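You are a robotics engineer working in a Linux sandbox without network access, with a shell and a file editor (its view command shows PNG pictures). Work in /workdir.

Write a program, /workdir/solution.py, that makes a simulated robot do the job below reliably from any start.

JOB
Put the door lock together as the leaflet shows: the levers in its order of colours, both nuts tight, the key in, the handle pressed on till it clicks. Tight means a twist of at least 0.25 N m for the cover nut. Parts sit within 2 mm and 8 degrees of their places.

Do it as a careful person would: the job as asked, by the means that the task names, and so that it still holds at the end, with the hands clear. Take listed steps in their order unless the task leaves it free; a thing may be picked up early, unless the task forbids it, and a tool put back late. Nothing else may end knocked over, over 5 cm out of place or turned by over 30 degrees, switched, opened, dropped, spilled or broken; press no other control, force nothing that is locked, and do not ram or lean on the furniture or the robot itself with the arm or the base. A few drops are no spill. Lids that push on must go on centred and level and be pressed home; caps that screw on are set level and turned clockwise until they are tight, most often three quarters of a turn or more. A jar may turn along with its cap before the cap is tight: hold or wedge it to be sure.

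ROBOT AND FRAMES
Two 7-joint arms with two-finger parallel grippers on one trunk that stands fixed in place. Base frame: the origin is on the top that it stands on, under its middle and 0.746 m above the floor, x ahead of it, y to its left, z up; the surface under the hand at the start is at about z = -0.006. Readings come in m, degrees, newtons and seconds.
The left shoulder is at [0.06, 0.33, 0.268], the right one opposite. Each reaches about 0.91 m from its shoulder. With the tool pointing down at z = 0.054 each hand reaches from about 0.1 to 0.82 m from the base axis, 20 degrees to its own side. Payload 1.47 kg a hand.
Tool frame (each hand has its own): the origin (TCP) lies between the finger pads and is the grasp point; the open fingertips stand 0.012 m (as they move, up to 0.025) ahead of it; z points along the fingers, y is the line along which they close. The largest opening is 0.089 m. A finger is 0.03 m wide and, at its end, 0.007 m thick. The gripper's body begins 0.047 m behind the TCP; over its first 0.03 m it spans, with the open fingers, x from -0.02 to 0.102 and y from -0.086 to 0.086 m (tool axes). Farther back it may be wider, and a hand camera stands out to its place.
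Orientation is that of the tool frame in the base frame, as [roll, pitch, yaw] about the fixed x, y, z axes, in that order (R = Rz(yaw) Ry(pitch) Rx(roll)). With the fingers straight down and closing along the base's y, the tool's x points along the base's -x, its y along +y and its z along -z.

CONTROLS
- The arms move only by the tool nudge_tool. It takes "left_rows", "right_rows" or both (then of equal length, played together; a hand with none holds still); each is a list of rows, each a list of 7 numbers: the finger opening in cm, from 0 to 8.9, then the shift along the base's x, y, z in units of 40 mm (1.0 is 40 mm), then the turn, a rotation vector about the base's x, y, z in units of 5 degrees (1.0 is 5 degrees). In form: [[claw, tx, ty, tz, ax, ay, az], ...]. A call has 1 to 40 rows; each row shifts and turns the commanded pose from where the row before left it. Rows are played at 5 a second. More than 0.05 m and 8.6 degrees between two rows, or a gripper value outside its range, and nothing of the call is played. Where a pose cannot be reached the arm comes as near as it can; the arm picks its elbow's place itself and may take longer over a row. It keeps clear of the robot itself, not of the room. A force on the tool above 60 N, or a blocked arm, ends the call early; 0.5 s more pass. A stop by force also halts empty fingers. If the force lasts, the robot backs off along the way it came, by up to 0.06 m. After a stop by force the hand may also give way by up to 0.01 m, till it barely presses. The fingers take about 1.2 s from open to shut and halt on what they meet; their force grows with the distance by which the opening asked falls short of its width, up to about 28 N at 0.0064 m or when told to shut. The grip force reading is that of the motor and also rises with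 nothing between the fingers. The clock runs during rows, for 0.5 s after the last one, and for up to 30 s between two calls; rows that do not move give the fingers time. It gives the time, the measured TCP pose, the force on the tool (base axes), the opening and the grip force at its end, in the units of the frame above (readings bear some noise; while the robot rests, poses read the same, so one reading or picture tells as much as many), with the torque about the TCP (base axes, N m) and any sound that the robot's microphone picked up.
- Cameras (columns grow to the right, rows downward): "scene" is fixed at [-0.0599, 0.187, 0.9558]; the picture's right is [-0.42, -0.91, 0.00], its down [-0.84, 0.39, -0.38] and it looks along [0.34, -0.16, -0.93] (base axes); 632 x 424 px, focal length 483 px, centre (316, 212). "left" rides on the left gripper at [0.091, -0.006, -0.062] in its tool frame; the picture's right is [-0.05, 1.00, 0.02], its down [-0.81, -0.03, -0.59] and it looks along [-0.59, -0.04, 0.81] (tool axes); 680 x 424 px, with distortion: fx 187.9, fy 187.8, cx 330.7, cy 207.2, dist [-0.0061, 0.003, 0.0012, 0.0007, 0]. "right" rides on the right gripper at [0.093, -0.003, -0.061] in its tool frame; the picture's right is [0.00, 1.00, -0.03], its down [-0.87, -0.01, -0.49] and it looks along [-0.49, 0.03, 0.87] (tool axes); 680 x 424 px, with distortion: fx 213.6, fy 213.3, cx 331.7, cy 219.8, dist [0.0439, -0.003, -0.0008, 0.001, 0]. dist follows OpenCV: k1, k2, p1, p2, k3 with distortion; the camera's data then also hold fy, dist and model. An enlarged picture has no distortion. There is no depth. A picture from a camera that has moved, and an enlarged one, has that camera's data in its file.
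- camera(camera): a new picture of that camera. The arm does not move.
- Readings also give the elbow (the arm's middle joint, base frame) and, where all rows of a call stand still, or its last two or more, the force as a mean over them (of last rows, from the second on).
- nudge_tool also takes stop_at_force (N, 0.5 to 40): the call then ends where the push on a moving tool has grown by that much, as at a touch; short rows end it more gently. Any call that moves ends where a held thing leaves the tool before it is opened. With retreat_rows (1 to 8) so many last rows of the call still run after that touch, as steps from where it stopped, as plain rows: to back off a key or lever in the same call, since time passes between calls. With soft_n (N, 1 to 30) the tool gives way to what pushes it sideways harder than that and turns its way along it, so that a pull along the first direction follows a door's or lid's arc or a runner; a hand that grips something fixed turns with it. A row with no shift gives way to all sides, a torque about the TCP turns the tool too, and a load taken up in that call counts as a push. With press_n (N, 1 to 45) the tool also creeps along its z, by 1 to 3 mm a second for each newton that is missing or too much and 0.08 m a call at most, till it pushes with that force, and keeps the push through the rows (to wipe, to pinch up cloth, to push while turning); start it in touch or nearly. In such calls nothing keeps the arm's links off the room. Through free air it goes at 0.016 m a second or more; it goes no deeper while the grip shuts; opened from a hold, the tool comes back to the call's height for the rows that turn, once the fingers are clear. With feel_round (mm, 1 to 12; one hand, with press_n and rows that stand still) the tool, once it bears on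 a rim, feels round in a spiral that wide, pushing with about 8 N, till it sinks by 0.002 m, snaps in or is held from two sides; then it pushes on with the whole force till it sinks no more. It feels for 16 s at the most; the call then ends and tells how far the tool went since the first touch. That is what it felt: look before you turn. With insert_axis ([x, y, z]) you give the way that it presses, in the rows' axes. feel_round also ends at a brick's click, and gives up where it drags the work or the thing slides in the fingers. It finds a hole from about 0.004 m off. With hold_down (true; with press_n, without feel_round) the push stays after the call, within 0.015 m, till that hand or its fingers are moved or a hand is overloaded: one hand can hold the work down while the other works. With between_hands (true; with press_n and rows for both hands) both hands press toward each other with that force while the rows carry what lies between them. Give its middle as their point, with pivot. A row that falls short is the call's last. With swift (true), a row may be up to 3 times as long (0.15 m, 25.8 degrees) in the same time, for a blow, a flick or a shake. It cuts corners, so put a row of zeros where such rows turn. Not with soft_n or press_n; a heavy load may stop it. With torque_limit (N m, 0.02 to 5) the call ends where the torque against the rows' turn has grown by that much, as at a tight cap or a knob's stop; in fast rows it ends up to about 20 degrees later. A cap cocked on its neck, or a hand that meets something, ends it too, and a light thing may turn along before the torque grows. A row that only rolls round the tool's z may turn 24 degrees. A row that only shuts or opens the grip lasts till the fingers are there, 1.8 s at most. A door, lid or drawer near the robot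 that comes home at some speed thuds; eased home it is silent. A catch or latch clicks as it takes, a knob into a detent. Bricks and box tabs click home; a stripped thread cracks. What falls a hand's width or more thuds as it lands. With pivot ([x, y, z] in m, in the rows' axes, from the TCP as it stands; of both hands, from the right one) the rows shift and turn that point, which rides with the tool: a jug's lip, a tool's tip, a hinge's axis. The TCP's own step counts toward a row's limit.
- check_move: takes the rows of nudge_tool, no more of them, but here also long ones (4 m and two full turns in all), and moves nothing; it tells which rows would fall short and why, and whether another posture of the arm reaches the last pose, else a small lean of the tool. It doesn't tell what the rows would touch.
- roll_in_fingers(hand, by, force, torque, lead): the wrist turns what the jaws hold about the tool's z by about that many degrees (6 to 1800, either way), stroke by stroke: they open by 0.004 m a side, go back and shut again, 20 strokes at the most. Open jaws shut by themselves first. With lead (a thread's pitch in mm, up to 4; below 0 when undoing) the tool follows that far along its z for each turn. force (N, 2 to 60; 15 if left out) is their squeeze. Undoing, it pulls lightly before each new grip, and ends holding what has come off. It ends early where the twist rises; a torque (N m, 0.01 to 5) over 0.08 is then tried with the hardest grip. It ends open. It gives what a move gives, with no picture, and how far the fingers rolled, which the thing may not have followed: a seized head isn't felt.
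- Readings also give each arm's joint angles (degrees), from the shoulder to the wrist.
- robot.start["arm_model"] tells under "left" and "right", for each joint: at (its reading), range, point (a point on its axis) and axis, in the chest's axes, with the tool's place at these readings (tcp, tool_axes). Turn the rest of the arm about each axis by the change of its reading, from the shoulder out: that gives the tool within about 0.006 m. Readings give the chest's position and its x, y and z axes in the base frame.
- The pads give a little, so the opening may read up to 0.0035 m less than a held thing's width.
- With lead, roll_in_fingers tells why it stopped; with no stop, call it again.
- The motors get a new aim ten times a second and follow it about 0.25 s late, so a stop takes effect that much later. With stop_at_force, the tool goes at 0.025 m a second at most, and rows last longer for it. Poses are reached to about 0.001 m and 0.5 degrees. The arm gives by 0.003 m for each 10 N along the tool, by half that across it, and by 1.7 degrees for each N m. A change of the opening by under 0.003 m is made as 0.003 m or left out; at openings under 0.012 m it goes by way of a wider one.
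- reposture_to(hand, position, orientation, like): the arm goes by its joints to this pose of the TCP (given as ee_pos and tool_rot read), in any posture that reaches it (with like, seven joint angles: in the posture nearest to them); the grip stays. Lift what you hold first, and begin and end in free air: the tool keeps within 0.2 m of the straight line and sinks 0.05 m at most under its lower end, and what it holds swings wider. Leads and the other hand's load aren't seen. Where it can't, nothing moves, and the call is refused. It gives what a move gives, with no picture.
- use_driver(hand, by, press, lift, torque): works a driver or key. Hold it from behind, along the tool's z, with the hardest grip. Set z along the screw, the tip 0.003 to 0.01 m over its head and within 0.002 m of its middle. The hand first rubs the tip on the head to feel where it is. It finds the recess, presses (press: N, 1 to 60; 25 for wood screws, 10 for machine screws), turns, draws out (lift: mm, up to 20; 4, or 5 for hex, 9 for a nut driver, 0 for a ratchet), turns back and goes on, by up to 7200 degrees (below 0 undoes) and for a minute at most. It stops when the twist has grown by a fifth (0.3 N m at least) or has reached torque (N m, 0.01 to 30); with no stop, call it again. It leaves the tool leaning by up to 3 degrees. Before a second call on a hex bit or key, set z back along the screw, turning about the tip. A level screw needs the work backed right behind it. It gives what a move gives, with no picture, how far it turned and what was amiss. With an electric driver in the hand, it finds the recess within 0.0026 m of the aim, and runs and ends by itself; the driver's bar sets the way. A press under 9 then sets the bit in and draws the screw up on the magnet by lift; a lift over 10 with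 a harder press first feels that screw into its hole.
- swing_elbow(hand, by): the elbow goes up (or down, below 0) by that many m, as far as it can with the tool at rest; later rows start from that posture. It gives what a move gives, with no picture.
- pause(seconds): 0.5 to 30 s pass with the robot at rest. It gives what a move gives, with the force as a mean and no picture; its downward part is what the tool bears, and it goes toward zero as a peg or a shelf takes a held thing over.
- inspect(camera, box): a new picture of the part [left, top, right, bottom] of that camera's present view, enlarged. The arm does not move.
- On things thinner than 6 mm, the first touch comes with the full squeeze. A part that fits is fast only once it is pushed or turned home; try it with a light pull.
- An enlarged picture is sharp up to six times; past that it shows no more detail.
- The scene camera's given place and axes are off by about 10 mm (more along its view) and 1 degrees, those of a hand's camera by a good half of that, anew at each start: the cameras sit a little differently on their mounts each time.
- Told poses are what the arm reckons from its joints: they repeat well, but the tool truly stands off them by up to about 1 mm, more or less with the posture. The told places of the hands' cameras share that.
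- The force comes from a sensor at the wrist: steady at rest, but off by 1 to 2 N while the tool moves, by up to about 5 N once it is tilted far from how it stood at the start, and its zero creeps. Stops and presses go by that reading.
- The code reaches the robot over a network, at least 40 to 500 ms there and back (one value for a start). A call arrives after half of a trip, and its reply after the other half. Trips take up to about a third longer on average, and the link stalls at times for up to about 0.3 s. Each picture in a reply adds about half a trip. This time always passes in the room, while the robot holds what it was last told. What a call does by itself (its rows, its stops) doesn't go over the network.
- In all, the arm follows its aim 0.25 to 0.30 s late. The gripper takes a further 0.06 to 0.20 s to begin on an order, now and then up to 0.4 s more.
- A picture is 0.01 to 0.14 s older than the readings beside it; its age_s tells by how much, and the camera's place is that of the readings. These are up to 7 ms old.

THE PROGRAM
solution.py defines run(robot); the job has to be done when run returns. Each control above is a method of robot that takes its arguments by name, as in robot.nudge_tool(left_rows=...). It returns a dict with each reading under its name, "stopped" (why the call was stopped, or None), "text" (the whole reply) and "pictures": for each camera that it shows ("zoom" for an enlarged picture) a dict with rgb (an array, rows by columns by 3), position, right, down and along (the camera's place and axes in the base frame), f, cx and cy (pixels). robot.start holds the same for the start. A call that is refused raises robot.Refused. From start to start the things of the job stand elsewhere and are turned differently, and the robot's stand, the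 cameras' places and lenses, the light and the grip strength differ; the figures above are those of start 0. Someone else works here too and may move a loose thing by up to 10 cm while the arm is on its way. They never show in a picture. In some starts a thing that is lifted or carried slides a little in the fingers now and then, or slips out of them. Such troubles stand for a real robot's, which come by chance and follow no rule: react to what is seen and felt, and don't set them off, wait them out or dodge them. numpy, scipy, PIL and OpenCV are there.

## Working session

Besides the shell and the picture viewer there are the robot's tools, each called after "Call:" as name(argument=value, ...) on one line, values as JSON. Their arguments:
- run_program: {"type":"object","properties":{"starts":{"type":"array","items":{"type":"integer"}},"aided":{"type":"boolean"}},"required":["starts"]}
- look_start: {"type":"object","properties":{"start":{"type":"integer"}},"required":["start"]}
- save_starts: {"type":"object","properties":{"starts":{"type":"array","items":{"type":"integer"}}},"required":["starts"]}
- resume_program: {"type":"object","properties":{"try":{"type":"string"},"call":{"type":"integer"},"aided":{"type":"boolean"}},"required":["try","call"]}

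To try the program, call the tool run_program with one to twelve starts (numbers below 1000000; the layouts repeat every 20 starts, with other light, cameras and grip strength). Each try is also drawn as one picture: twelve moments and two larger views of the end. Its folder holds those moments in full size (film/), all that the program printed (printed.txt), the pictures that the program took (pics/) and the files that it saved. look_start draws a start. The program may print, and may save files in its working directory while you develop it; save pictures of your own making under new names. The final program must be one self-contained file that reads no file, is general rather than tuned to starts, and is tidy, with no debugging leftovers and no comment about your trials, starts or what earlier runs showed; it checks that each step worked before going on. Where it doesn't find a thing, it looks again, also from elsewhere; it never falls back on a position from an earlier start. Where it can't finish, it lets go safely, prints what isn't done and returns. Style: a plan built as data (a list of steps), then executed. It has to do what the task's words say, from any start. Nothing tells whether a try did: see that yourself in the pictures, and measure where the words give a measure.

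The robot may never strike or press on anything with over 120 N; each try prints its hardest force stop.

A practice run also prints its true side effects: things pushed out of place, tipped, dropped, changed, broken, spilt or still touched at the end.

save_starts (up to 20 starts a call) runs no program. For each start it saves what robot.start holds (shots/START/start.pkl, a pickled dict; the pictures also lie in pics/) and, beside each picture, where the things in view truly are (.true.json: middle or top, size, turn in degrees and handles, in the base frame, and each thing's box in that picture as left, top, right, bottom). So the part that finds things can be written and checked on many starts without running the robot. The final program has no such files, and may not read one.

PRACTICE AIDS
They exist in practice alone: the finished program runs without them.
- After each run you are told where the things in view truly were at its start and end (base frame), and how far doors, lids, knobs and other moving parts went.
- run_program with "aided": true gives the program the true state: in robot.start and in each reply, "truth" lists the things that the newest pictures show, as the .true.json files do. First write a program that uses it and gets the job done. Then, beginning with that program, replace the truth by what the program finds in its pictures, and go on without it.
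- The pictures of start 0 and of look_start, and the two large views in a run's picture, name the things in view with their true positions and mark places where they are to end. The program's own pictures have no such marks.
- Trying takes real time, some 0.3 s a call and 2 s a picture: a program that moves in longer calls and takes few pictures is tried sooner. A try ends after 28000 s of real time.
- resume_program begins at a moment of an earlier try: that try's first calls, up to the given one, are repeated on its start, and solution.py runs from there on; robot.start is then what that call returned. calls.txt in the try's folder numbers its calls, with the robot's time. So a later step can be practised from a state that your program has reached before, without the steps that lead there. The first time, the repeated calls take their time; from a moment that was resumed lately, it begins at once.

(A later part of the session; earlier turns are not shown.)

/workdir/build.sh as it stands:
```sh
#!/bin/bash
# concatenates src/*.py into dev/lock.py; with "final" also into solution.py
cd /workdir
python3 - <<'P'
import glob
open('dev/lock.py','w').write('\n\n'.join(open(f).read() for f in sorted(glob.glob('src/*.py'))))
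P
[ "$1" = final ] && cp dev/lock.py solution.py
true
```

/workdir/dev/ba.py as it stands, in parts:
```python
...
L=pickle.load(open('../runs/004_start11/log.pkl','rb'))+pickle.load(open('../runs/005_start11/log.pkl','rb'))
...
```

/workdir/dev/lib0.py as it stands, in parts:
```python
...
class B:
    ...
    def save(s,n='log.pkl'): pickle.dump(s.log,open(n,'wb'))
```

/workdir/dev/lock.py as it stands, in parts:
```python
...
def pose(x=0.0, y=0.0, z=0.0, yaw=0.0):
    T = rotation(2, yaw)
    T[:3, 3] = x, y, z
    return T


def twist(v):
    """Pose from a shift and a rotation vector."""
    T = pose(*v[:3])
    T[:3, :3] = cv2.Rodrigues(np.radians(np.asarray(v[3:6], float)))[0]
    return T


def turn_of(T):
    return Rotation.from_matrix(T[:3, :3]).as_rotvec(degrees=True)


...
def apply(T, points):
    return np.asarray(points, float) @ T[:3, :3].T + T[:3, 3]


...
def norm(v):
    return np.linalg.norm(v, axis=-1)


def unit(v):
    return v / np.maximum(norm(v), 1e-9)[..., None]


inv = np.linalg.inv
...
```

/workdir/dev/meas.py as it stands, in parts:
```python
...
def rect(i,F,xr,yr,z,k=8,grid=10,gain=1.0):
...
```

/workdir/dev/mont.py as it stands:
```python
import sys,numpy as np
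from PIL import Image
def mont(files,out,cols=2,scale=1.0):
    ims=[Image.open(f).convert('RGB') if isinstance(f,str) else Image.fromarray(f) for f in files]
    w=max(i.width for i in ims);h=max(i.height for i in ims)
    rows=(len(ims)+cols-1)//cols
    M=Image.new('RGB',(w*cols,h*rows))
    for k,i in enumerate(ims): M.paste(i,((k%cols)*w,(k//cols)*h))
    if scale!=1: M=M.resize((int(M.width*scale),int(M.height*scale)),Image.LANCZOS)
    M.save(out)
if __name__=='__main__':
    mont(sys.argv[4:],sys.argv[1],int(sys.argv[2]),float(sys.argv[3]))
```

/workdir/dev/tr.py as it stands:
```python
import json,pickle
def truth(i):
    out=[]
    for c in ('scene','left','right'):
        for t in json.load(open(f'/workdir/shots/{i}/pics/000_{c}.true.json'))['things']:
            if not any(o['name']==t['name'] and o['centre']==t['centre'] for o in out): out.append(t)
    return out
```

View /workdir/dev/a.png

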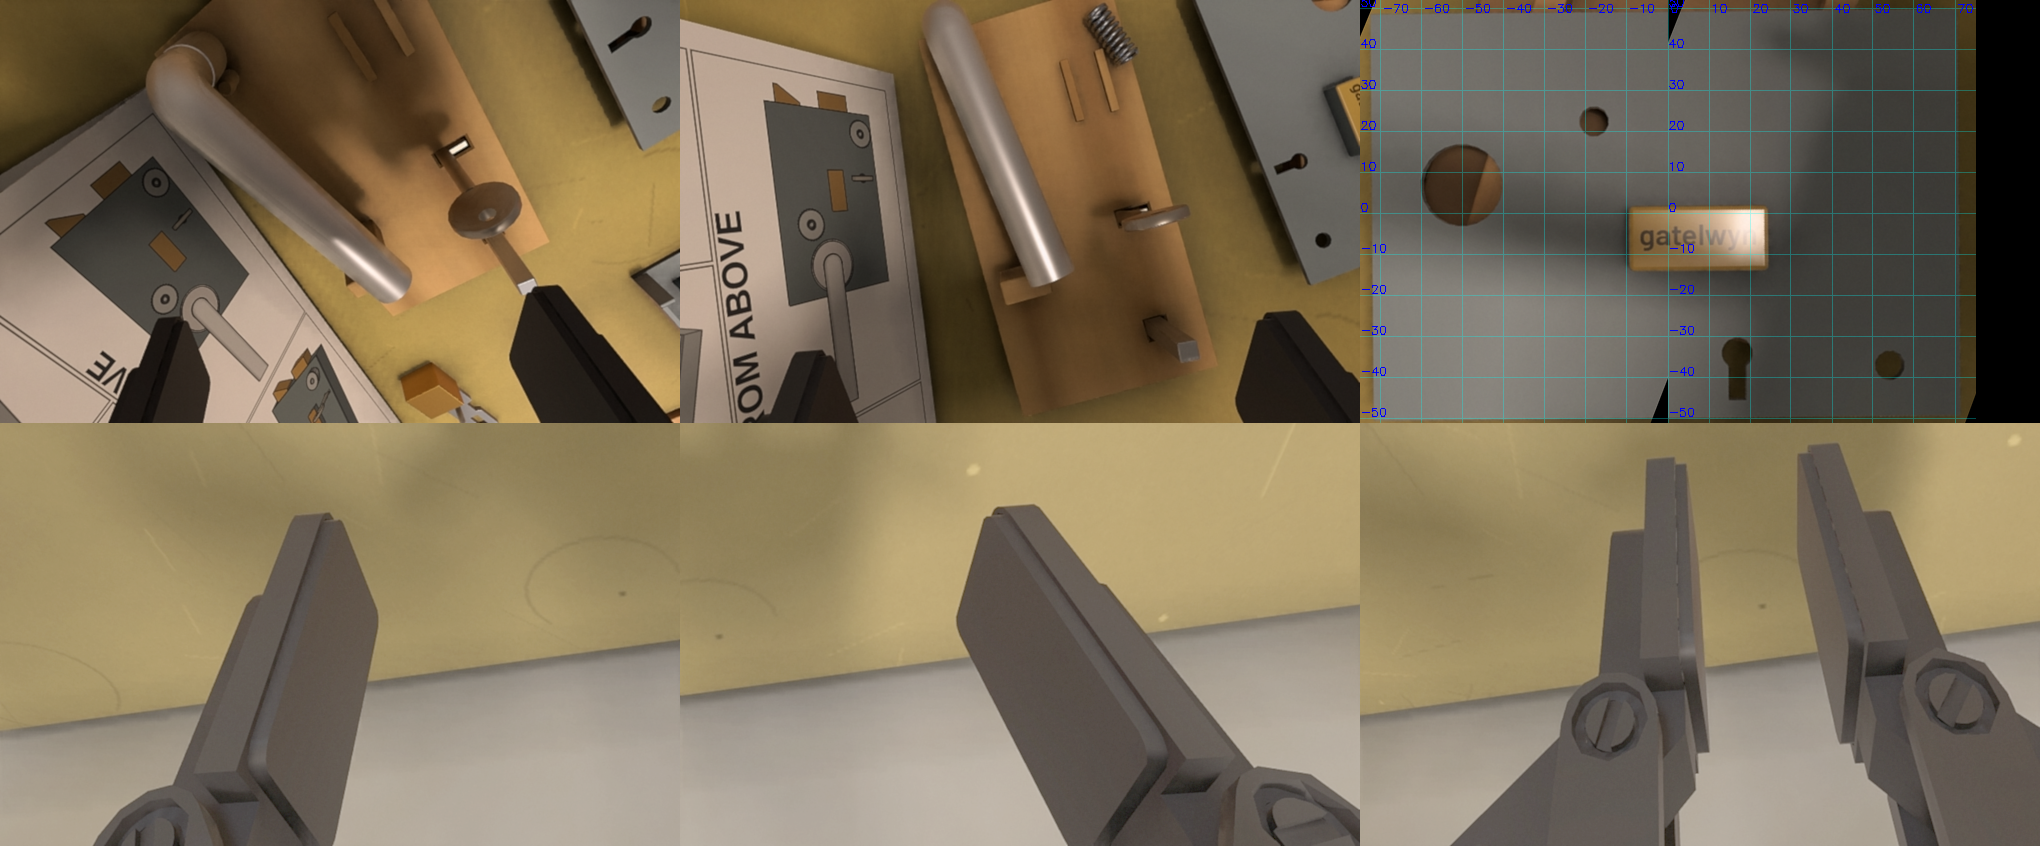

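```bash
cd /workdir && cat > src/30_shapes.py <<'E'
# ---------------------------------------------------------------- drawings of things

EDGE_SPACING = 1.0


@dataclass
class Shape:
    """Edges are rows of point, tangent, the two face normals, rounding radius and weight.

    Solids are upright prisms (frame, outline segments, bottom, top) that hide what lies behind them.
    """
    edges: np.ndarray = field(default_factory=lambda: np.zeros((0, 14)))
    solids: tuple = ()

    def __add__(self, other):
        return Shape(np.vstack([self.edges, other.edges]), self.solids + other.solids)

    def moved(self, T):
        size = norm(T[:3, 0])
        e = self.edges.copy()
        e[:, :3] = apply(T, e[:, :3])
        e[:, 3:12] = (e[:, 3:12].reshape(-1, 3) @ T[:3, :3].T / size).reshape(-1, 9)
        e[:, 12] *= size
        return Shape(e, tuple((T @ frame, *rest) for frame, *rest in self.solids))

    def scaled(self, size):
        return self.moved(np.diag([size, size, size, 1.0]))

    def weighted(self, weight):
        return Shape(self.edges * np.r_[np.ones(13), weight] if weight else self.edges[:0], self.solids)

    def hides(self, points, eye, skip=0.5):
        """Which points have a solid between them and the eye, not counting the first `skip` mm."""
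        hidden = np.zeros(len(points), bool)
        start = (skip / norm(eye - points))[:, None]
        for frame, segments, bottom, top in self.solids:
            p = apply(inv(frame), points)
            d = apply(inv(frame), eye) - p + 1e-9
            corners = np.c_[[segments.min((0, 1)), segments.max((0, 1))], [bottom, top]]
            spans = np.sort((corners[:, None] - p) / d, axis=0)
            near = ~hidden & (np.maximum(spans[0].max(1), start[:, 0]) <= np.minimum(spans[1].min(1), 1))
            p, d, t0 = p[near], d[near], start[near]
            a, e = segments[:, 0], segments[:, 1] - segments[:, 0]
            wx, wy = a[:, 0] - p[:, :1], a[:, 1] - p[:, 1:2]
            det = d[:, :1] * e[:, 1] - d[:, 1:2] * e[:, 0] + 1e-12
            t, u = (wx * e[:, 1] - wy * e[:, 0]) / det, (wx * d[:, 1:2] - wy * d[:, :1]) / det
            crosses = (u >= 0) & (u < 1)
            enter, leave = np.maximum(spans[0][near, 2:], t0), spans[1][near, 2:]
            hidden[near] = (crosses & (t > enter) & (t < leave)).any(1) | ((crosses & (t > enter)).sum(1) % 2 == 1)
        return hidden

    def outline(self, eye):
        """Points, tangents and weights of the edges that show from the eye."""
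        e = self.edges
        p, t, a, b, r = e[:, :3], e[:, 3:6], e[:, 6:9], e[:, 9:12], e[:, 12]
        view = unit(eye - p)
        faces = ((a * view).sum(1) > 0).astype(int) + ((b * view).sum(1) > 0)
        faces[norm(a) == 0] = 1
        out = unit(np.cross(t, view))
        out[(out * (a + b)).sum(1) < 0] *= -1
        p = p + r[:, None] * np.where(faces[:, None] == 2, unit(a + b), out)
        weight = e[:, 13] * np.where((faces == 2) & (r > 0.2), 0.35, 1) * norm(np.cross(t, view))
        keep = np.flatnonzero(faces)
        keep = keep[~self.hides(p[keep], eye, 0.5 + 2.5 * np.minimum(r[keep], 1))]
        return p[keep], t[keep], weight[keep]


def edge_rows(points, tangent, a, b, radius=0.0, weight=1.0):
    columns = [np.broadcast_to(c, np.shape(points)) for c in (points, tangent, a, b)]
    return Shape(np.c_[np.hstack(columns), np.tile([radius, weight], (len(points), 1))])


def line(start, end, a, b, radius=0.0, spacing=EDGE_SPACING):
    """A straight edge between two faces with the normals a and b."""
    start, end, a, b = (np.asarray(v, float) for v in (start, end, a, b))
    n = max(int(norm(end - start) / spacing - 0.437), 1)
    points = np.linspace(start, end, n + 2)[1:-1] - radius * (a + b) / (1 + a @ b)
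    return edge_rows(points, unit(end - start), a, b, radius)


def rod(start, end, radius):
    """The two flanks of a round bar."""
    return line(start, end, (0, 0, 0), (0, 0, 0), radius) + line(end, start, (0, 0, 0), (0, 0, 0), radius)


def disc(radius, x=0.0, y=0.0, n=20):
    a = np.linspace(0, 2 * np.pi, n, endpoint=False)
    return np.c_[x + radius * np.cos(a), y + radius * np.sin(a)]


def rectangle(x0, x1, y0, y1):
    return [(x0, y0), (x1, y0), (x1, y1), (x0, y1)]


def solid(loops, bottom, top):
    segments = np.vstack([np.stack([loop, np.roll(loop, -1, 0)], 1) for loop in loops])
    return Shape(solids=((np.eye(4), segments.astype(float), bottom, top),))


def prism(outline, bottom, top, holes=(), radius=0.0, skip=()):
    """An upright prism; loops run anticlockwise, and the sides numbered in `skip` get no edges."""
    loops = [np.array(outline, float)] + [np.array(hole, float)[::-1] for hole in holes]
    shape, side = solid(loops, bottom, top), itertools.count()
    for loop in loops:
        ahead = np.roll(loop, -1, 0)
        normals = np.c_[unit(ahead - loop)[:, ::-1] * (1, -1), np.zeros(len(loop))]
        for p, q, before, normal in zip(loop, ahead, np.roll(normals, 1, 0), normals):
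            if next(side) in skip:
                continue
            shape += line((*p, top), (*q, top), normal, (0, 0, 1), radius)
            shape += line((*p, bottom), (*q, bottom), normal, (0, 0, -1), radius).weighted(0.6)
            if np.cross(before, normal)[2] > 0.6:
                shape += line((*p, bottom), (*p, top), before, normal, radius)
    return shape


def box(x0, x1, y0, y1, bottom, top, radius=0.0):
    return prism(rectangle(x0, x1, y0, y1), bottom, top, radius=radius)


def marking(outline, z, spacing=EDGE_SPACING):
    up = (0, 0, 1)
    return sum((line((*p, z), (*q, z), up, up, 0, spacing) for p, q in zip(outline, np.roll(outline, -1, 0))), Shape())


def turned(profile, x=0.0, y=0.0):
    """A round body; the profile (radius, height) runs up its outside, then inward and down its bore."""
    profile = np.array(profile, float)
    steps = unit(np.diff(np.vstack([profile[0] - (1, 0), profile, profile[-1] - (1, 0)]), axis=0))
    shape = Shape()
    for k, (r, z) in enumerate(profile):
        ring = np.c_[disc(1, n=int(4.37 * r) + 16), np.zeros(int(4.37 * r) + 16)]
        a, b = (ring * s[1] - (0, 0, s[0]) for s in steps[k:k + 2])
        shape += edge_rows(ring * r + (0, 0, z), np.cross((0, 0, 1), ring), a, b, weight=1 if k else 0.6)
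    bore = [disc(profile[-1, 0] * 1.02)] if profile[-1, 1] < profile[:, 1].max() else []
    for (r0, z0), (r1, z1) in itertools.pairwise(profile):
        if z1 > z0:
            shape += solid([disc(min(r0, r1))] + bore, z0, z1)
            if r0 == r1:
                shape += rod((0, 0, z0), (0, 0, z1), r0)
    return shape.moved(pose(x, y))
E
cat > src/40_vision.py <<'E'
# ---------------------------------------------------------------- measuring in pictures

@dataclass
class View:
    """An undistorted picture, its camera's pose, and the shapes that may hide things in it."""
    rgb: np.ndarray
    camera: np.ndarray
    focal: float
    centre: np.ndarray
    screens: Shape = field(default_factory=Shape)

    def __post_init__(self):
        self.tone = cv2.GaussianBlur(np.log(self.rgb.astype(np.float32) + 40), (0, 0), 0.7)

    def project(self, points):
        c = apply(inv(self.camera), points)
        return c[..., :2] / np.maximum(c[..., 2:], 1.0) * self.focal + self.centre

    def contains(self, uv, border=3):
        return np.all((uv > border) & (uv < np.array(self.rgb.shape[1::-1]) - 1 - border), axis=-1)

    def colours(self, points):
        """The colours of those points that show."""
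        uv = self.project(points)
        uv = np.rint(uv[self.contains(uv) & ~self.screens.hides(points, self.camera[:3, 3])]).astype(int)
        return self.rgb[uv[:, 1], uv[:, 0]].astype(float)


@dataclass
class Probes:
    """Lines across a shape's edges, with the offsets and strengths of the picture's edges along each."""
    points: np.ndarray
    normals: np.ndarray
    weights: np.ndarray
    pixel: np.ndarray
    offsets: np.ndarray
    strengths: np.ndarray

    def nearest(self, shift, spread):
        """The most likely offset for each probe when it has moved by `shift`, and the belief in it."""
        belief = self.strengths * np.exp(-0.5 * ((self.offsets - shift[:, None]) / spread[:, None]) ** 2)
        best = np.arange(len(belief)), belief.argmax(1)
        return self.offsets[best], belief[best]


def probe(shape, T, view, reach, limit=900):
    """Finds the picture's edges within `reach` of those of the shape at pose T."""
    eye = apply(inv(T), view.camera[:3, 3])
    edges = shape.edges[view.contains(view.project(apply(T, shape.edges[:, :3])), -60)]
    stride = len(edges) // (2 * limit) + 1
    p, t, w = Shape(edges[::stride], shape.solids).outline(eye)
    world = apply(T, p)
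    keep = view.contains(view.project(world), 5) & ~view.screens.hides(world, view.camera[:3, 3], 1.0)
    p, t, w = p[keep], t[keep], w[keep] * stride
    if not len(p):
        return p, p, w, w, np.zeros((0, 5)), np.zeros((0, 5))
    m = unit(np.cross(t, eye - p))
    uv, ahead, aside = (view.project(apply(T, p + d)) for d in (0, 0.1 * t, 0.1 * m))
    along = unit(ahead - uv)
    across = along[:, ::-1] * (1, -1)
    rate = ((aside - uv) * across).sum(1) * 10
    across, pixel = across * np.sign(rate)[:, None], 1 / np.abs(rate)
    n = int(np.clip(reach / np.median(pixel), 3, 60)) + 3
    steps = np.arange(-n, n + 1)
    grid = uv[:, None] + steps[:, None] * across[:, None]
    strips = [cv2.remap(view.tone, (grid + k * along[:, None]).astype(np.float32), None, cv2.INTER_LINEAR,
                        borderMode=cv2.BORDER_REPLICATE) for k in (-2, 0, 2)]
    mean = sum(strips) / 3
    slope = norm(mean[:, 2:] - mean[:, :-2]) / 2
    skew = norm(strips[2] - strips[0])[:, 2:-2] / 4
    left, mid, right = slope[:, :-2], slope[:, 1:-1], slope[:, 2:]
    peak = (mid > left) & (mid >= right)
    strength = peak * mid ** 2 / (mid ** 2 + 0.016 ** 2 + (2.5 * skew) ** 2) * (0.85 + 0.15 * np.tanh(mid / 0.1))
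    offset = steps[2:-2] + peak * 0.5 * (left - right) / np.minimum(left - 2 * mid + right, -1e-9)
    best = np.arange(len(p))[:, None], np.argsort(-strength, axis=1)[:, :5]
    return p, m, w, pixel, offset[best] * pixel[:, None], strength[best]


def probe_all(shape, T, views, reach):
    return Probes(*map(np.concatenate, zip(*(probe(shape, T, view, reach) for view in views))))


@dataclass
class Fit:
    """A measured pose, the share of the shape's edges that the pictures bear out, and how much of it shows."""
    pose: np.ndarray
    score: float = 0.0
    seen: float = 0.0
    size: float = 1.0


def best_start(probes, J, reach, slack):
    """The shift and turn, on a coarse grid, that brings most probes onto an edge."""
    pick = slice(None, None, len(J) // 250 + 1)
    w, J = probes.weights[pick], J[pick] * slack
    gain, axes = np.linalg.eigh(J.T @ (J * w[:, None]) / w.sum())
    gain, axes = np.sqrt(np.maximum(gain[-3:], 1e-9)), axes[:, -3:]
    step = max(reach / 9, 0.2)
    spans = [np.arange(-n, n + 1) * step / g for g in gain for n in [int(min(0.7 * reach, 2.5 * g) / step)]]
    grid = np.stack(np.meshgrid(*spans), -1).reshape(-1, 3) @ axes.T
    bins = np.arange(-60, 61) * step / 3
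    table = (probes.strengths[pick, :, None] * np.exp(-0.5 * ((probes.offsets[pick, :, None] - bins) / step) ** 2))
    index = np.clip(np.rint(grid @ J.T * 3 / step).astype(int) + 60, 0, 120)
    score = table.max(1)[np.arange(len(J)), index] @ w / w.sum() - 0.004 * norm(grid) ** 2
    return grid[score.argmax()] * slack, step


def fit(shape, guess, views, slack, reach=3.0, stretch=1e-6):
    """Lays a shape's edges onto the pictures' edges.

    `slack` tells how far the guess may be off along and about the shape's axes, `stretch` how far its size.
    """
    slack = np.r_[slack, stretch]
    total = np.zeros(7)
    for stage, span in enumerate((reach, max(reach / 3, 1.0), 0.8)):
        probes = probe_all(shape.scaled(1 + total[6]), guess @ twist(total), views, span)
        if len(probes.points) < 12:
            return Fit(guess)
        p, m = probes.points, probes.normals
        J = np.c_[m, np.radians(np.cross(p, m)), (p * m).sum(1)]
        x, coarse = best_start(probes, J, reach, slack) if stage == 0 else (np.zeros(7), span / 3)
        fine = 0.1 + 0.5 * probes.pixel
        for blur in np.geomspace(1.5 * coarse, 0.03, 8):
            offset, belief = probes.nearest(J @ x, fine + blur)
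            w = belief * probes.weights / (fine + blur) ** 2 / 8
            x = np.linalg.solve(J.T @ (J * w[:, None]) + np.diag(slack ** -2), J.T @ (w * offset) - total / slack ** 2)
        total += x
    belief = probes.nearest(J @ x, 1.6 * fine)[1]
    return Fit(guess @ twist(total), belief @ probes.weights / probes.weights.sum(), probes.weights.sum(), 1 + total[6])
E
./build.sh; cd dev; cat > mfit.py <<'E'
from meas import *
import re
MOUNT=np.load('m11.npy')@twist(X)
def tip(gap): return 12+np.sqrt(55**2-(35.465-(88.8-gap)/2)**2)-42.04
def view(i,screens=True):
    p=L[i];v=View(p['rgb'],p['T'],p['f'],np.array([p['cx']-.5,p['cy']-.5]))
    g=p['gap']*1000
    if screens: v.screens=(solid([rectangle(-18,18,g/2-1,g/2+18)],-60,tip(g)+1)+solid([rectangle(-18,18,-g/2-18,-g/2+1)],-60,tip(g)+1)).moved(p['T']@inv(MOUNT))
    return v
def draw(shape,T,v,k=1,gam=1):
    im=cv2.resize((255*(v.rgb/255.)**gam).astype(np.uint8),None,fx=k,fy=k,interpolation=cv2.INTER_CUBIC)
    P=Probes(*probe(shape,T,v,1))
    if len(P.points):
        b=P.nearest(np.zeros(len(P.points)),1.6*(.1+.5*P.pixel))[1]
        for u,x in zip(v.project(apply(T,P.points)),b): cv2.circle(im,tuple(np.rint(((u+.5)*k-.5)*8).astype(int)),6,(0,255,0) if x>.5 else (255,0,0),-1,cv2.LINE_AA,3)
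    return im
def mfit(expr,par,T,ids,sig=1.0,free=(2,2,.05,.01,.01,2),pv=.25,views=None,rs=(2,1.5,1,.7,.5,.3,.2,.1,.05,.05),fixed=''):
    par=dict((k,float(v)) for k,v in re.findall(r'(\w+)=([-\d.]+)',par)); names=[n for n in par if n not in fixed.split()]; p0=np.array([par[n] for n in names])
    V=views or [view(i) for i in ids]; mk=lambda p:eval('('+expr+')',globals()|par|dict(zip(names,p)))
    p=p0.copy(); 
    if views is None: T=fit(mk(p),T,V,free,3).pose
    D=np.zeros((len(V),3)); n=len(p); C0=[v.camera.copy() for v in V]; tot=np.zeros(6)
    for r in rs:
        S=mk(p); dS=[mk(p+1e-5*e) for e in np.eye(n)]; H=np.zeros((n+6+3*len(V),)*2); g=np.zeros(len(H)); sc=[]
        for k,v in enumerate(V):
            v.camera=pose(*(-T[:3,:3]@D[k]))@C0[k]
            P=Probes(*probe(S,T,v,max(r*1.5,1),10**6))
            if not len(P.points): continue
            eye=apply(inv(T),v.camera[:3,3]); a=Shape(S.edges).outline(eye)[0]
            from scipy.spatial import cKDTree
            ix=cKDTree(a).query(P.points)[1]
            J=np.zeros((len(ix),len(H)))
            for j,s in enumerate(dS):
                b=Shape(s.edges).outline(eye)[0]
                if len(b)==len(a): J[:,j]=((b-a)[ix]*P.normals).sum(1)/1e-5
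            J[:,n:n+6]=np.c_[P.normals,np.radians(np.cross(P.points,P.normals))]; J[:,n+6+3*k:n+9+3*k]=P.normals
            sp=.1+.5*P.pixel+r/2; o,b=P.nearest(np.zeros(len(ix)),sp); w=b*P.weights/sp**2/3
            H+=J.T@(J*w[:,None]); g+=J.T@(w*o); sc.append(P.nearest(np.zeros(len(ix)),1.6*(.1+.5*P.pixel))[1]@P.weights/P.weights.sum())
        s=np.r_[np.full(n,sig),free,np.full(D.size,pv)]
        x=np.linalg.solve(H+np.diag(s**-2),g-np.r_[p-p0,tot,D.ravel()]/s**2)
        p+=x[:n];T=T@twist(x[n:n+6]);tot+=x[n:n+6];D+=x[n+6:].reshape(-1,3)
    print(' '.join('%s=%.2f'%z for z in zip(names,p)));print(' scores',np.round(sc,2),'view shift rms',D.std(0),'pose',T[:3,3],turn_of(T))
    return mk(p),T,V
def crop(im,S,T,v,k,w=480,h=400):
    uv=v.project(apply(T,S.edges[:,:3]))*k;c=(uv.min(0)+uv.max(0))/2
    x=int(np.clip(c[0]-w/2,0,im.shape[1]-w));y=int(np.clip(c[1]-h/2,0,im.shape[0]-h));return im[y:y+h,x:x+w]
E
cat > m1.py <<'E'
from mfit import *
S,T,V=mfit('''(prism([(-72.5,-W),(72.5,-W),(72.5,a),(72.5-t,a),(72.5-t,t-W),(t-72.5,t-W),(t-72.5,W-t),(72.5-t,W-t),(72.5-t,d),(72.5,d),(72.5,W),(-72.5,W)],f,H,radius=rr)
+box(72.5-t,72.5,b,c,f,H,rr)+box(-72.5,72.5,-W,W,0,f,.3)
+box(g0,g1,g2,g3,f,gh,rr)+box(g0,g1,g4,g5,f,gh,rr)+box(a0,a1,a2,a3,f,ah,rr)+box(c0,c1,c2,c3,f,ch,rr)+box(c0,c1,c4,c5,f,ch,rr)+box(c0,c1,c3,c4,f,cf,rr)
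+turned([(R1,f),(R1,rh),(R0,rh),(R0,f)],fx,fy)+turned([(K1,f),(K1,kh),(K2,kh),(K0,kh2),(K0,f)],kx,ky)
+turned([(P,f),(P,ph0),(P1,ph)],px,py)+turned([(Q,f),(Q,qh0),(Q1,qh)],qx,qy)
+turned([(S0,f),(S0,H),(S1,H),(S1,sh0),(S2,sh)],s1x,s1y)+turned([(S0,f),(S0,H),(S1,H),(S1,sh0),(S2,sh)],s2x,s2y)).scaled(s/100)''',
'''s=97.8 W=50.2 t=2.5 f=2.5 H=23 a=-27 b=3.8 c=20 d=42.8 rr=.5 g0=-6 g1=4 g2=31 g3=34.5 g4=42.5 g5=46 gh=10 a0=23.3 a1=26.8 a2=19.7 a3=32.5 ah=20 c0=30.5 c1=52.5 c2=17 c3=19.5 c4=32 c5=34.5 ch=13 cf=7
R1=13 R0=10 rh=7 fx=-50 fy=7.3 K1=7 K2=5 K0=3.4 kh=5 kh2=3.5 kx=17.8 ky=-34.3 P=3 P1=2 ph0=20 ph=22 px=-9.7 py=-12 Q=2 Q1=1.2 qh0=12 qh=13 qx=-43 qy=30 S0=4.5 S1=3 S2=2.1 sh0=38 sh=39.5 s1x=-17.5 s1y=23 s2x=55.5 s2y=-37.5''',
pose(0,0,0)@frame('lock case'),[2,3,4,78,79,80]+list(range(103,119)),sig=1.5,free=(2,2,.5,.1,.1,2))
mont([draw(S,T,V[k],gam=.7) for k in (0,7,11,12)],'a.png',2)
E
time python3 m1.py
```

```text
s=97.92 W=50.29 t=2.86 f=2.30 H=24.29 a=-26.98 b=3.65 c=19.43 d=42.45 rr=0.38 g0=-5.50 g1=3.92 g2=31.14 g3=34.84 g4=42.32 g5=46.79 gh=11.77 a0=22.89 a1=26.96 a2=19.50 a3=32.55 ah=20.30 c0=30.09 c1=53.13 c2=16.68 c3=19.88 c4=32.34 c5=34.79 ch=12.19 cf=8.18 R1=12.83 R0=10.70 rh=8.04 fx=-50.05 fy=7.73 K1=6.73 K2=5.29 K0=3.35 kh=6.55 kh2=4.68 kx=17.49 ky=-34.25 P=2.92 P1=1.75 ph0=20.67 ph=24.07 px=-9.57 py=-11.62 Q=1.90 Q1=0.97 qh0=13.12 qh=16.79 qx=-42.43 qy=29.96 S0=4.25 S1=1.97 S2=1.94 sh0=39.06 sh=39.06 s1x=-17.30 s1y=23.16 s2x=55.23 s2y=-37.76
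 scores [0.72 0.72 0.76 0.81 0.8  0.83 0.78 0.73 0.73 0.75 0.7  0.73 0.72 0.73 0.73 0.67 0.69 0.71 0.75 0.78 0.73 0.74] view shift rms [0.168 0.09  0.168] pose [ 330.213 -294.399    0.366] [ -0.038  -0.012 -67.823]
real	0m32.920s
user	0m54.982s
sys	0m0.325s
```

View /workdir/dev/a.png

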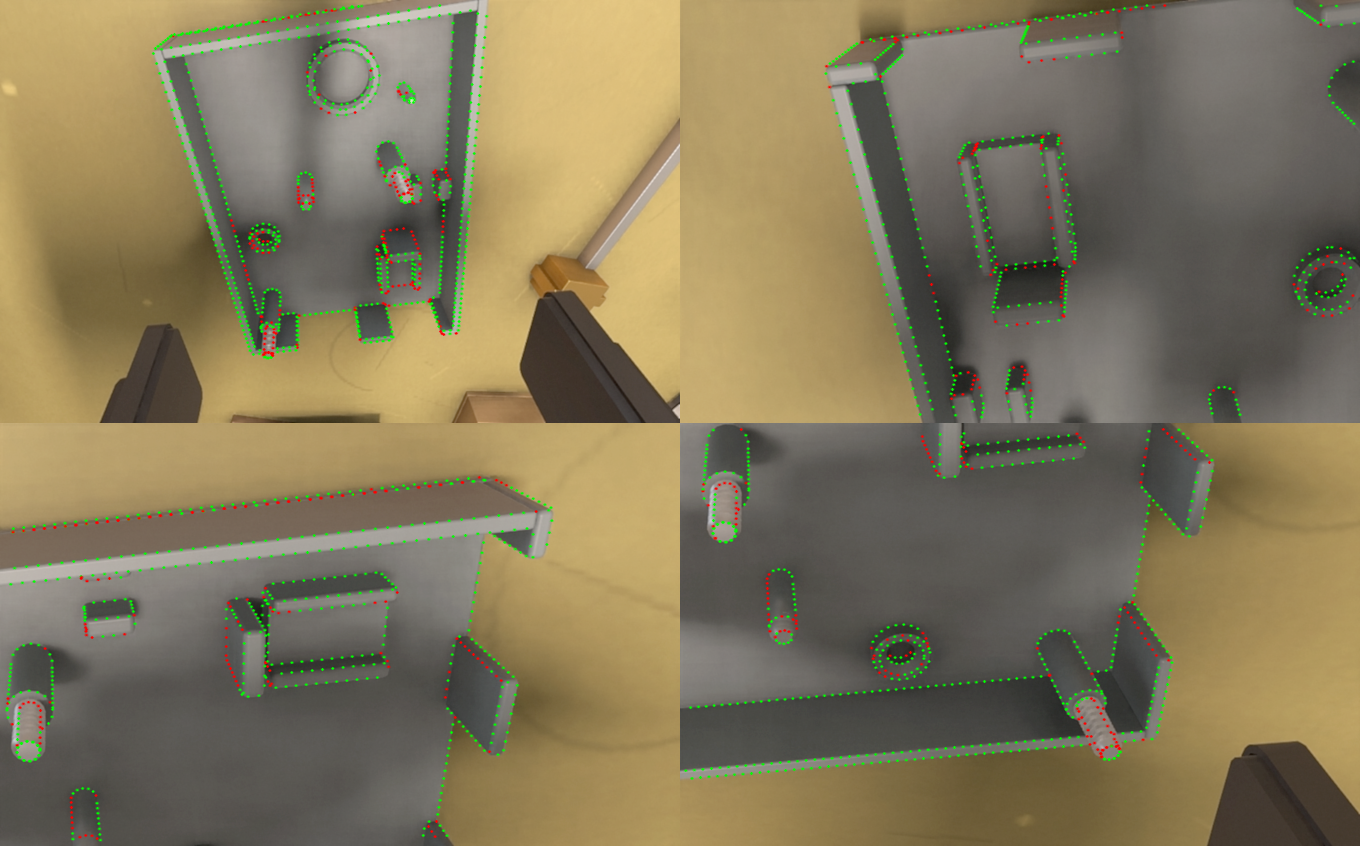

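```bash
cd /workdir/dev; export OMP_NUM_THREADS=1 OPENBLAS_NUM_THREADS=1; cat > m1.py <<'E'
from mfit import *
S,T,V=mfit('''(prism([(-72.5,-W),(72.5-e,-W),(72.5-e,t-W),(t-72.5,t-W),(t-72.5,W-t),(72.5-e,W-t),(72.5-e,W),(-72.5,W)],f,H)
+box(72.5-e,72.5,b,c,f,H,rr)+box(72.5-e,72.5,-W,a,f,H,rr)+box(72.5-e,72.5,d,W,f,H,rr)+box(-72.5,72.5,-W,W,0,f)
+box(g0,g1,g2,g3,f,gh,rr)+box(g0,g1,g4,g5,f,gh,rr)+box(a0,a1,a2,a3,f,ah,rr)+box(c0,c1,c2,c3,f,ch,rr)+box(c0,c1,c4,c5,f,ch,rr)+box(c0,c1,c3,c4,f,cf,rr)
+turned([(R1,f),(R1,rh),(R2,rh),(R0,rh2),(R0,f)],fx,fy)+turned([(K1,f),(K1,kh),(K2,kh),(K0,kh2),(K0,f)],kx,ky)
+turned([(P,f),(P,ph0),(P1,ph)],px,py)+turned([(Q,f),(Q,qh0),(Q1,qh)],qx,qy)
+turned([(S0,f),(S0,H),(S1,H),(S1,sh0),(S2,sh)],s1x,s1y)+turned([(S0,f),(S0,H),(S1,H),(S1,sh0),(S2,sh)],s2x,s2y)).scaled(s/100)''',
'''s=97.85 W=50.25 t=2.5 e=2.5 f=2.5 H=24.4 a=-26.98 b=3.65 c=19.43 d=42.45 rr=0.7 g0=-5.50 g1=3.92 g2=31.14 g3=34.84 g4=42.32 g5=46.1 gh=11.77 a0=22.89 a1=26.96 a2=19.50 a3=32.55 ah=20.30 c0=30.09 c1=53.13 c2=16.9 c3=19.6 c4=32.34 c5=34.79 ch=12.19 cf=8.18 R1=12.83 R2=10.70 R0=9.7 rh2=7 rh=8.2 fx=-50.05 fy=7.73 K1=6.73 K2=5.29 K0=3.35 kh=6.55 kh2=4.68 kx=17.49 ky=-34.25 P=2.92 P1=1.75 ph0=22 ph=24.07 px=-9.57 py=-11.62 Q=1.90 Q1=0.97 qh0=15.5 qh=16.79 qx=-42.43 qy=29.96 S0=4.25 S1=2.9 S2=1.94 sh0=38 sh=39.2 s1x=-17.30 s1y=23.16 s2x=55.23 s2y=-37.76''',
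pose(0,0,0)@frame('lock case'),[2,3,4,78,79,80]+list(range(103,119)),sig=.5,free=(2,2,.5,.1,.1,2),rs=(.4,.3,.2,.2,.1,.1,.05,.05,0,0))
E
cat > m2.py <<'E'
from mfit import *
s=.9785;out=[]
R=(.8,.6,.4,.3,.2,.2,.1,.1,.05,.05,0,0)
def go(n,expr,par,ids,T=np.eye(4),show=(0,),k=1,**kw):
    print(n);S,T,V=mfit('('+expr+').scaled(.9785)',par,pose(z=.2)@frame(n)@T,ids,**(dict(rs=R,free=(2,2,.1,.01,.01,2))|kw))
    for i in show: out.append(crop(draw(S,T,V[i],k,gam=.8),S,T,V[i],k))
go('latch bolt','''prism([(0,-w),(l0,-w),(l0,-lw),(l1,-lw),(l1,-w),(x1,-w),(x2,y2),(x2,w),(l1,w),(l1,lw),(l0,lw),(l0,w),(0,w)],0,H,radius=rr)+box(x0,0,y0,w,0,h,r2)+box(x0,k1,ky,y0,0,kh,r2)''',
 'w=10.2 l0=6.8 l1=12.5 lw=13.2 x1=18.3 x2=29.7 y2=7.6 H=19.5 rr=.4 r2=.3 x0=-118.3 y0=5.1 h=6.5 k1=-112.5 ky=-5.5 kh=13',[15,16,17,85,86,87],pose(43.3,.2),show=(0,2),k=2,sig=1.5,rs=(1.5,1)+R)
go('dead bolt','''box(0,x1,-w,w,0,H,rr)+prism([(x0,y0),(n0,y0),(n1,ny),(n2,ny),(n3,y1),(0,y1),(0,y2),(x0,y2)],0,h,[rectangle(s0,s1,-sw,sw)])+turned([(P,h),(P,ph0),(P1,ph)],px,0)''',
 'x1=32 w=14.4 H=19.7 rr=.8 x0=-73.4 y0=-9.4 n0=-45.3 n1=-42.7 ny=-5.7 n2=-28.7 n3=-26 y1=-11.3 y2=11.7 h=3 s0=-66.5 s1=-48.5 sw=3.6 P=2.3 P1=1.3 ph0=16 ph=18 px=-22.5',[21,22,23,88,89,90],pose(19.4,.6),show=(2,),sig=1.5,rs=(1.5,1)+R)
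go('brass follower','''turned([(R0,0),(R0,H0),(R1,H)])+marking(rectangle(-a,a,-a,a),H)+box(-w,w,8.5,l,z0,z1,rr)''',
 'R0=9.1 R1=8.3 H=24.6 H0=23.7 a=4.1 w=3.7 l=25.3 z0=7 z1=13 rr=.6',[27,28,29,91],pose(0,-7.8),sig=1.5,rs=(2,1.5,1)+R)
for c,ids in (('red',[8,9,10,81]),('yellow',[82,8]),('green',[83]),('blue',[84])):
  go(c+' lock lever','''prism([(x0,-y0),(x1,-y1),(b0,-w),(b1,by),(b2,by),(b3,-w),(x2,-w),(x3,0),(x2,w),(x1,y1),(x0,y0)],0,h,[disc(r,n=12),[(g0,-g),(g1,-g),(g1,ga),(g2,ga),(g2,-gw),(g3,-gw),(g3,gw),(g2,gw),(g2,gb),(g1,gb),(g1,gg),(g0,gg)]])+marking(rectangle(m0,m1,m2,m3),h)''',
 'x0=-7.6 y0=6.6 x1=-2.8 y1=11.4 b0=13.5 w=12.4 b1=20.2 by=%f b2=34 b3=40.8 x2=51.3 x3=53.2 h=2.8 r=3.7 g0=27 g=5.4 g1=33.6 ga=%f gb=%f g2=37.2 gw=3.5 g3=44.8 gg=4.3 m0=7.3 m1=24.7 m2=-8.6 m3=10.7'%dict(red=(-11.2,-4.7,-.5),yellow=(-10.1,-3.7,.5),green=(-8.8,-2.5,1.6),blue=(-7.7,-1.4,2.7))[c],ids,pose(-22,0,14.6),show=(0,) if c=='red' else (),sig=.4,free=(2,2,.5 if c=='red' else .1,.1,.1,2))
go('nylon spacer','turned([(R0,c),(R0,H-c),(R0-c,H),(r+d,H),(r,H-d),(r,d)])','R0=7.7 c=.5 d=.5 H=5.6 r=3.4',[31,32,33],k=2,free=(2,2,.1,.01,.01,.01))
go('handle rose','turned([(R0,0),(R0,H-c),(R0-e,H),(r+d,H),(r,H-d),(r,d)])','R0=20.3 c=1.4 e=1.4 d=1 H=7.7 r=5.9',[34,35,36,92],free=(2,2,.1,.01,.01,.01))
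go('cover nut','turned([(R0,z0),(R0,H-c),(R1,H),(r+d,H),(r,H-d),(r,z0)])','R0=11.4 R1=10.6 c=.8 z0=10 d=.5 H=19.3 r=3.1',[55,56,57,99],free=(2,2,.1,.01,.01,.01),rs=(1.5,1)+R,sig=1.5,k=2)
go('lock cover','''prism(rectangle(-l,l,-w,w),0,h,[disc(R0,fx,fy,36),disc(r,s1x,s1y,14),disc(r,s2x,s2y,14),np.r_[disc(kr,kx,ky,12)[np.r_[10:12,0:9]],[(kx-kw,k0),(kx+kw,k0)]]])+box(b0,b1,b2,b3,h,H,rr)''',
 'l=72.5 w=50.2 h=2.5 R0=9.8 fx=-50 fy=7.7 r=3.6 s1x=-17.3 s1y=23.2 s2x=55.2 s2y=-37.8 kr=3.6 kx=17.5 ky=-34.2 kw=2.1 k0=-46 b0=-8 b1=24 b2=-13 b3=2 H=12.6 rr=.6',[37,38,39,93,94,95],pose(z=15),free=(2,2,.5,.1,.1,2),sig=1.5,rs=(1.5,1)+R,fixed='l')
mont(out,'a.png',3)
E
(python3 m1.py > m1.txt &  python3 m2.py; wait; cat m1.txt)
```

```text
latch bolt
w=10.25 l0=6.76 l1=12.47 lw=13.24 x1=18.06 x2=29.63 y2=8.01 H=18.62 rr=-0.22 r2=-0.37 x0=-117.60 y0=5.04 h=7.52 k1=-112.35 ky=-5.61 kh=12.34
 scores [0.78 0.81 0.82 0.89 0.92 0.87] view shift rms [0.105 0.075 0.062] pose [ 449.936 -303.4      0.208] [ -0.001  -0.001 -87.976]
dead bolt
x1=33.51 w=14.56 H=19.11 rr=1.21 x0=-72.50 y0=-9.61 n0=-44.68 n1=-41.74 ny=-5.82 n2=-28.03 n3=-25.16 y1=-11.53 y2=11.51 h=3.45 s0=-65.42 s1=-47.76 sw=3.50 P=2.25 P1=1.17 ph0=15.48 ph=19.55 px=-21.23
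 scores [0.78 0.82 0.76 0.89 0.94 0.92] view shift rms [0.139 0.165 0.208] pose [ 537.517 -279.472    0.13 ] [  0.001   0.    -72.286]
brass follower
R0=9.16 R1=8.23 H=24.75 H0=23.68 a=4.15 w=3.78 l=25.09 z0=6.21 z1=12.45 rr=1.02
 scores [0.78 0.78 0.76 0.91] view shift rms [0.124 0.085 0.057] pose [476.857  -4.43    0.141] [  0.     -0.    -70.751]
red lock lever
x0=-7.68 y0=6.72 x1=-2.83 y1=11.60 b0=13.53 w=12.48 b1=20.26 by=-11.08 b2=33.99 b3=40.84 x2=51.27 x3=53.16 h=2.79 r=3.61 g0=27.08 g=5.10 g1=33.49 ga=-4.45 gb=-0.43 g2=37.26 gw=3.39 g3=44.64 gg=4.40 m0=7.28 m1=24.70 m2=-8.50 m3=10.87
 scores [0.89 0.87 0.87 0.93] view shift rms [0.069 0.1   0.211] pose [ 324.96  -161.73    14.652] [ -0.094   0.084 125.979]
yellow lock lever
x0=-7.46 y0=6.64 x1=-2.74 y1=11.45 b0=13.54 w=12.36 b1=20.23 by=-9.79 b2=33.98 b3=40.76 x2=51.14 x3=53.07 h=3.04 r=3.74 g0=26.95 g=5.25 g1=33.62 ga=-3.51 gb=0.69 g2=37.10 gw=3.49 g3=44.72 gg=4.40 m0=7.28 m1=24.72 m2=-8.55 m3=10.79
 scores [0.96 0.88] view shift rms [0.081 0.106 0.02 ] pose [ 366.101 -135.579   14.676] [ -0.045   0.011 120.756]
green lock lever
x0=-7.49 y0=6.66 x1=-2.82 y1=11.39 b0=13.56 w=12.38 b1=20.27 by=-8.66 b2=33.99 b3=40.76 x2=51.18 x3=53.10 h=2.51 r=3.76 g0=26.98 g=5.19 g1=33.53 ga=-2.40 gb=1.83 g2=37.17 gw=3.49 g3=44.79 gg=4.56 m0=7.30 m1=24.71 m2=-8.54 m3=10.86
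 scores [0.98] view shift rms [0. 0. 0.] pose [456.676 -52.162  14.762] [  0.014   0.012 -87.154]
blue lock lever
x0=-7.52 y0=6.67 x1=-2.82 y1=11.43 b0=13.54 w=12.39 b1=20.25 by=-7.49 b2=33.90 b3=40.72 x2=51.21 x3=53.13 h=2.55 r=3.77 g0=27.00 g=5.30 g1=33.47 ga=-1.38 gb=2.84 g2=37.23 gw=3.52 g3=44.79 gg=4.48 m0=7.29 m1=24.69 m2=-8.57 m3=10.82
 scores [0.95] view shift rms [0. 0. 0.] pose [ 420.894 -114.924   14.768] [ -0.014   0.002 124.296]
nylon spacer
R0=7.78 c=0.37 d=0.59 H=5.60 r=3.24
 scores [0.85 0.85 0.88] view shift rms [0.014 0.086 0.028] pose [294.341  33.235  -0.021] [  0.  -0. -82.]
handle rose
R0=20.30 c=1.71 e=1.45 d=1.00 H=7.82 r=5.89
 scores [0.88 0.88 0.84 0.89] view shift rms [0.138 0.044 0.055] pose [370.86  -21.032  -0.128] [   0.    0. -114.]
cover nut
R0=11.26 R1=11.22 c=1.17 z0=7.80 d=0.63 H=19.00 r=3.15
 scores [0.73 0.8  0.84 0.86] view shift rms [0.06  0.062 0.045] pose [258.144 -17.256   0.21 ] [ 0.  0. 62.]
lock cover
w=50.30 h=0.23 R0=10.01 fx=-50.17 fy=7.78 r=3.50 s1x=-17.38 s1y=23.20 s2x=55.10 s2y=-37.64 kr=3.77 kx=17.38 ky=-34.30 kw=2.16 k0=-45.80 b0=-8.63 b1=24.00 b2=-13.38 b3=1.75 H=9.34 rr=0.12
 scores [0.9  0.88 0.89 0.92 0.94 0.91] view shift rms [0.149 0.112 0.067] pose [ 378.585 -527.542   18.306] [  0.041   0.096 106.474]
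s=97.75 W=50.30 t=2.71 e=2.56 f=2.73 H=24.57 a=-26.98 b=3.61 c=19.53 d=42.46 rr=0.33 g0=-5.43 g1=3.92 g2=31.20 g3=35.01 g4=42.37 g5=46.82 gh=12.12 a0=22.95 a1=27.04 a2=19.54 a3=32.58 ah=20.62 c0=30.16 c1=53.25 c2=16.70 c3=19.91 c4=32.51 c5=34.86 ch=12.47 cf=8.42 R1=12.79 R2=10.77 R0=9.63 rh2=7.11 rh=8.32 fx=-50.23 fy=7.74 K1=6.76 K2=5.29 K0=3.33 kh=6.87 kh2=5.05 kx=17.53 ky=-34.29 P=2.92 P1=1.75 ph0=22.39 ph=24.44 px=-9.57 py=-11.64 Q=1.92 Q1=0.97 qh0=15.16 qh=17.12 qx=-42.51 qy=30.02 S0=4.26 S1=2.93 S2=1.95 sh0=37.78 sh=39.45 s1x=-17.32 s1y=23.23 s2x=55.32 s2y=-37.83
 scores [0.74 0.75 0.78 0.81 0.83 0.83 0.83 0.73 0.74 0.79 0.73 0.74 0.75 0.77 0.77 0.7  0.72 0.75 0.8  0.79 0.75 0.78] view shift rms [0.164 0.095 0.15 ] pose [ 330.204 -294.399    0.028] [ -0.045  -0.015 -67.816]
```

View /workdir/dev/a.png

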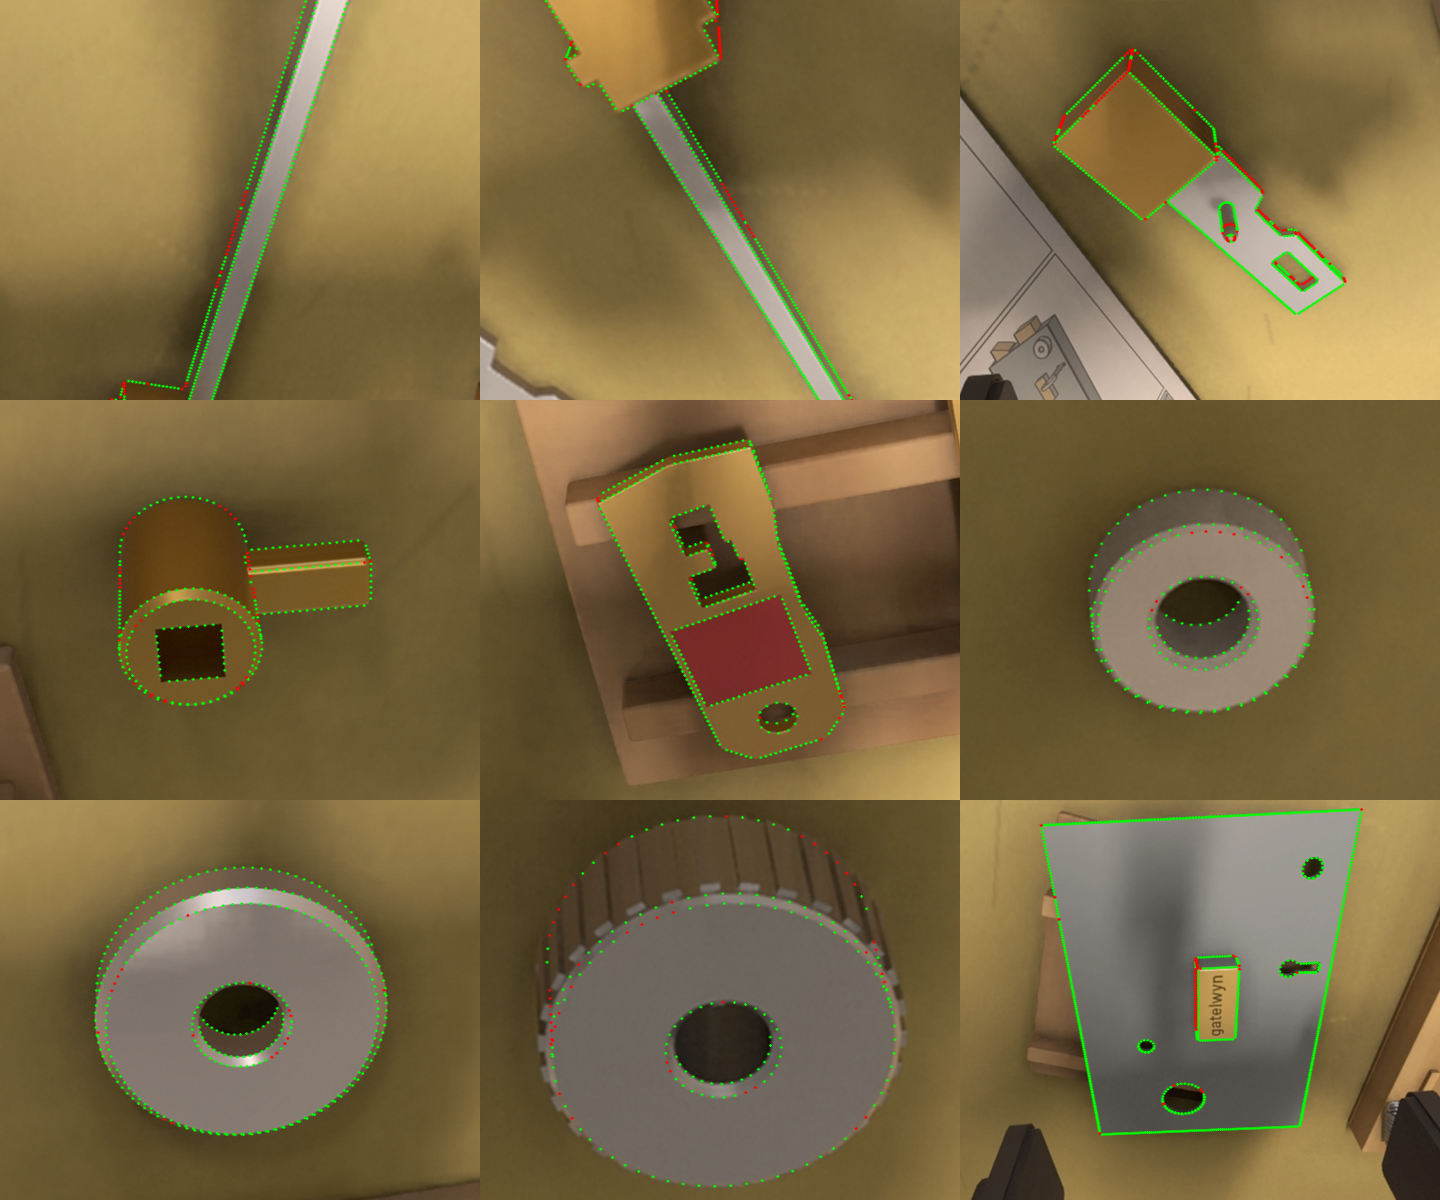

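```bash
cd /workdir
cd dev; export OMP_NUM_THREADS=1; cat > m3.py <<'E'
from mfit import *
from PIL import Image
# finger: rectify on planes
def FF(i,sgn): g=L[i]['gap']*1000; return L[i]['T']@inv(MOUNT)@pose(yaw=0 if sgn>0 else 180)@pose(0,g/2,tip(g))
XZ=np.array([[1,0,0,0],[0,0,1,0],[0,-1,0,0],[0,0,0,1.]])
YZ=np.array([[0,0,1,0],[-1,0,0,0],[0,-1,0,0],[0,0,0,1.]])
a=np.hstack([rect(65,FF(65,1)@XZ,(-22,22),(-5,50),0,8,5,gain=3.5),rect(70,FF(70,1)@YZ,(-20,8),(-5,50),16,8,5,gain=3.5)])
K=frame('door key')@np.array([[0,0,1,0],[1,0,0,0],[0,1,0,0],[0,0,0,1.]])
k=rect(47,K,(-20,20),(-5,83),0,5)
F=pose(500,-490,0,-80)
b=rect(100,F,(-100,100),(-55,55),20,4)
Image.fromarray(np.hstack([a,k,b])).save('a.png')
E
python3 m3.py
```

```text
(no output)
```

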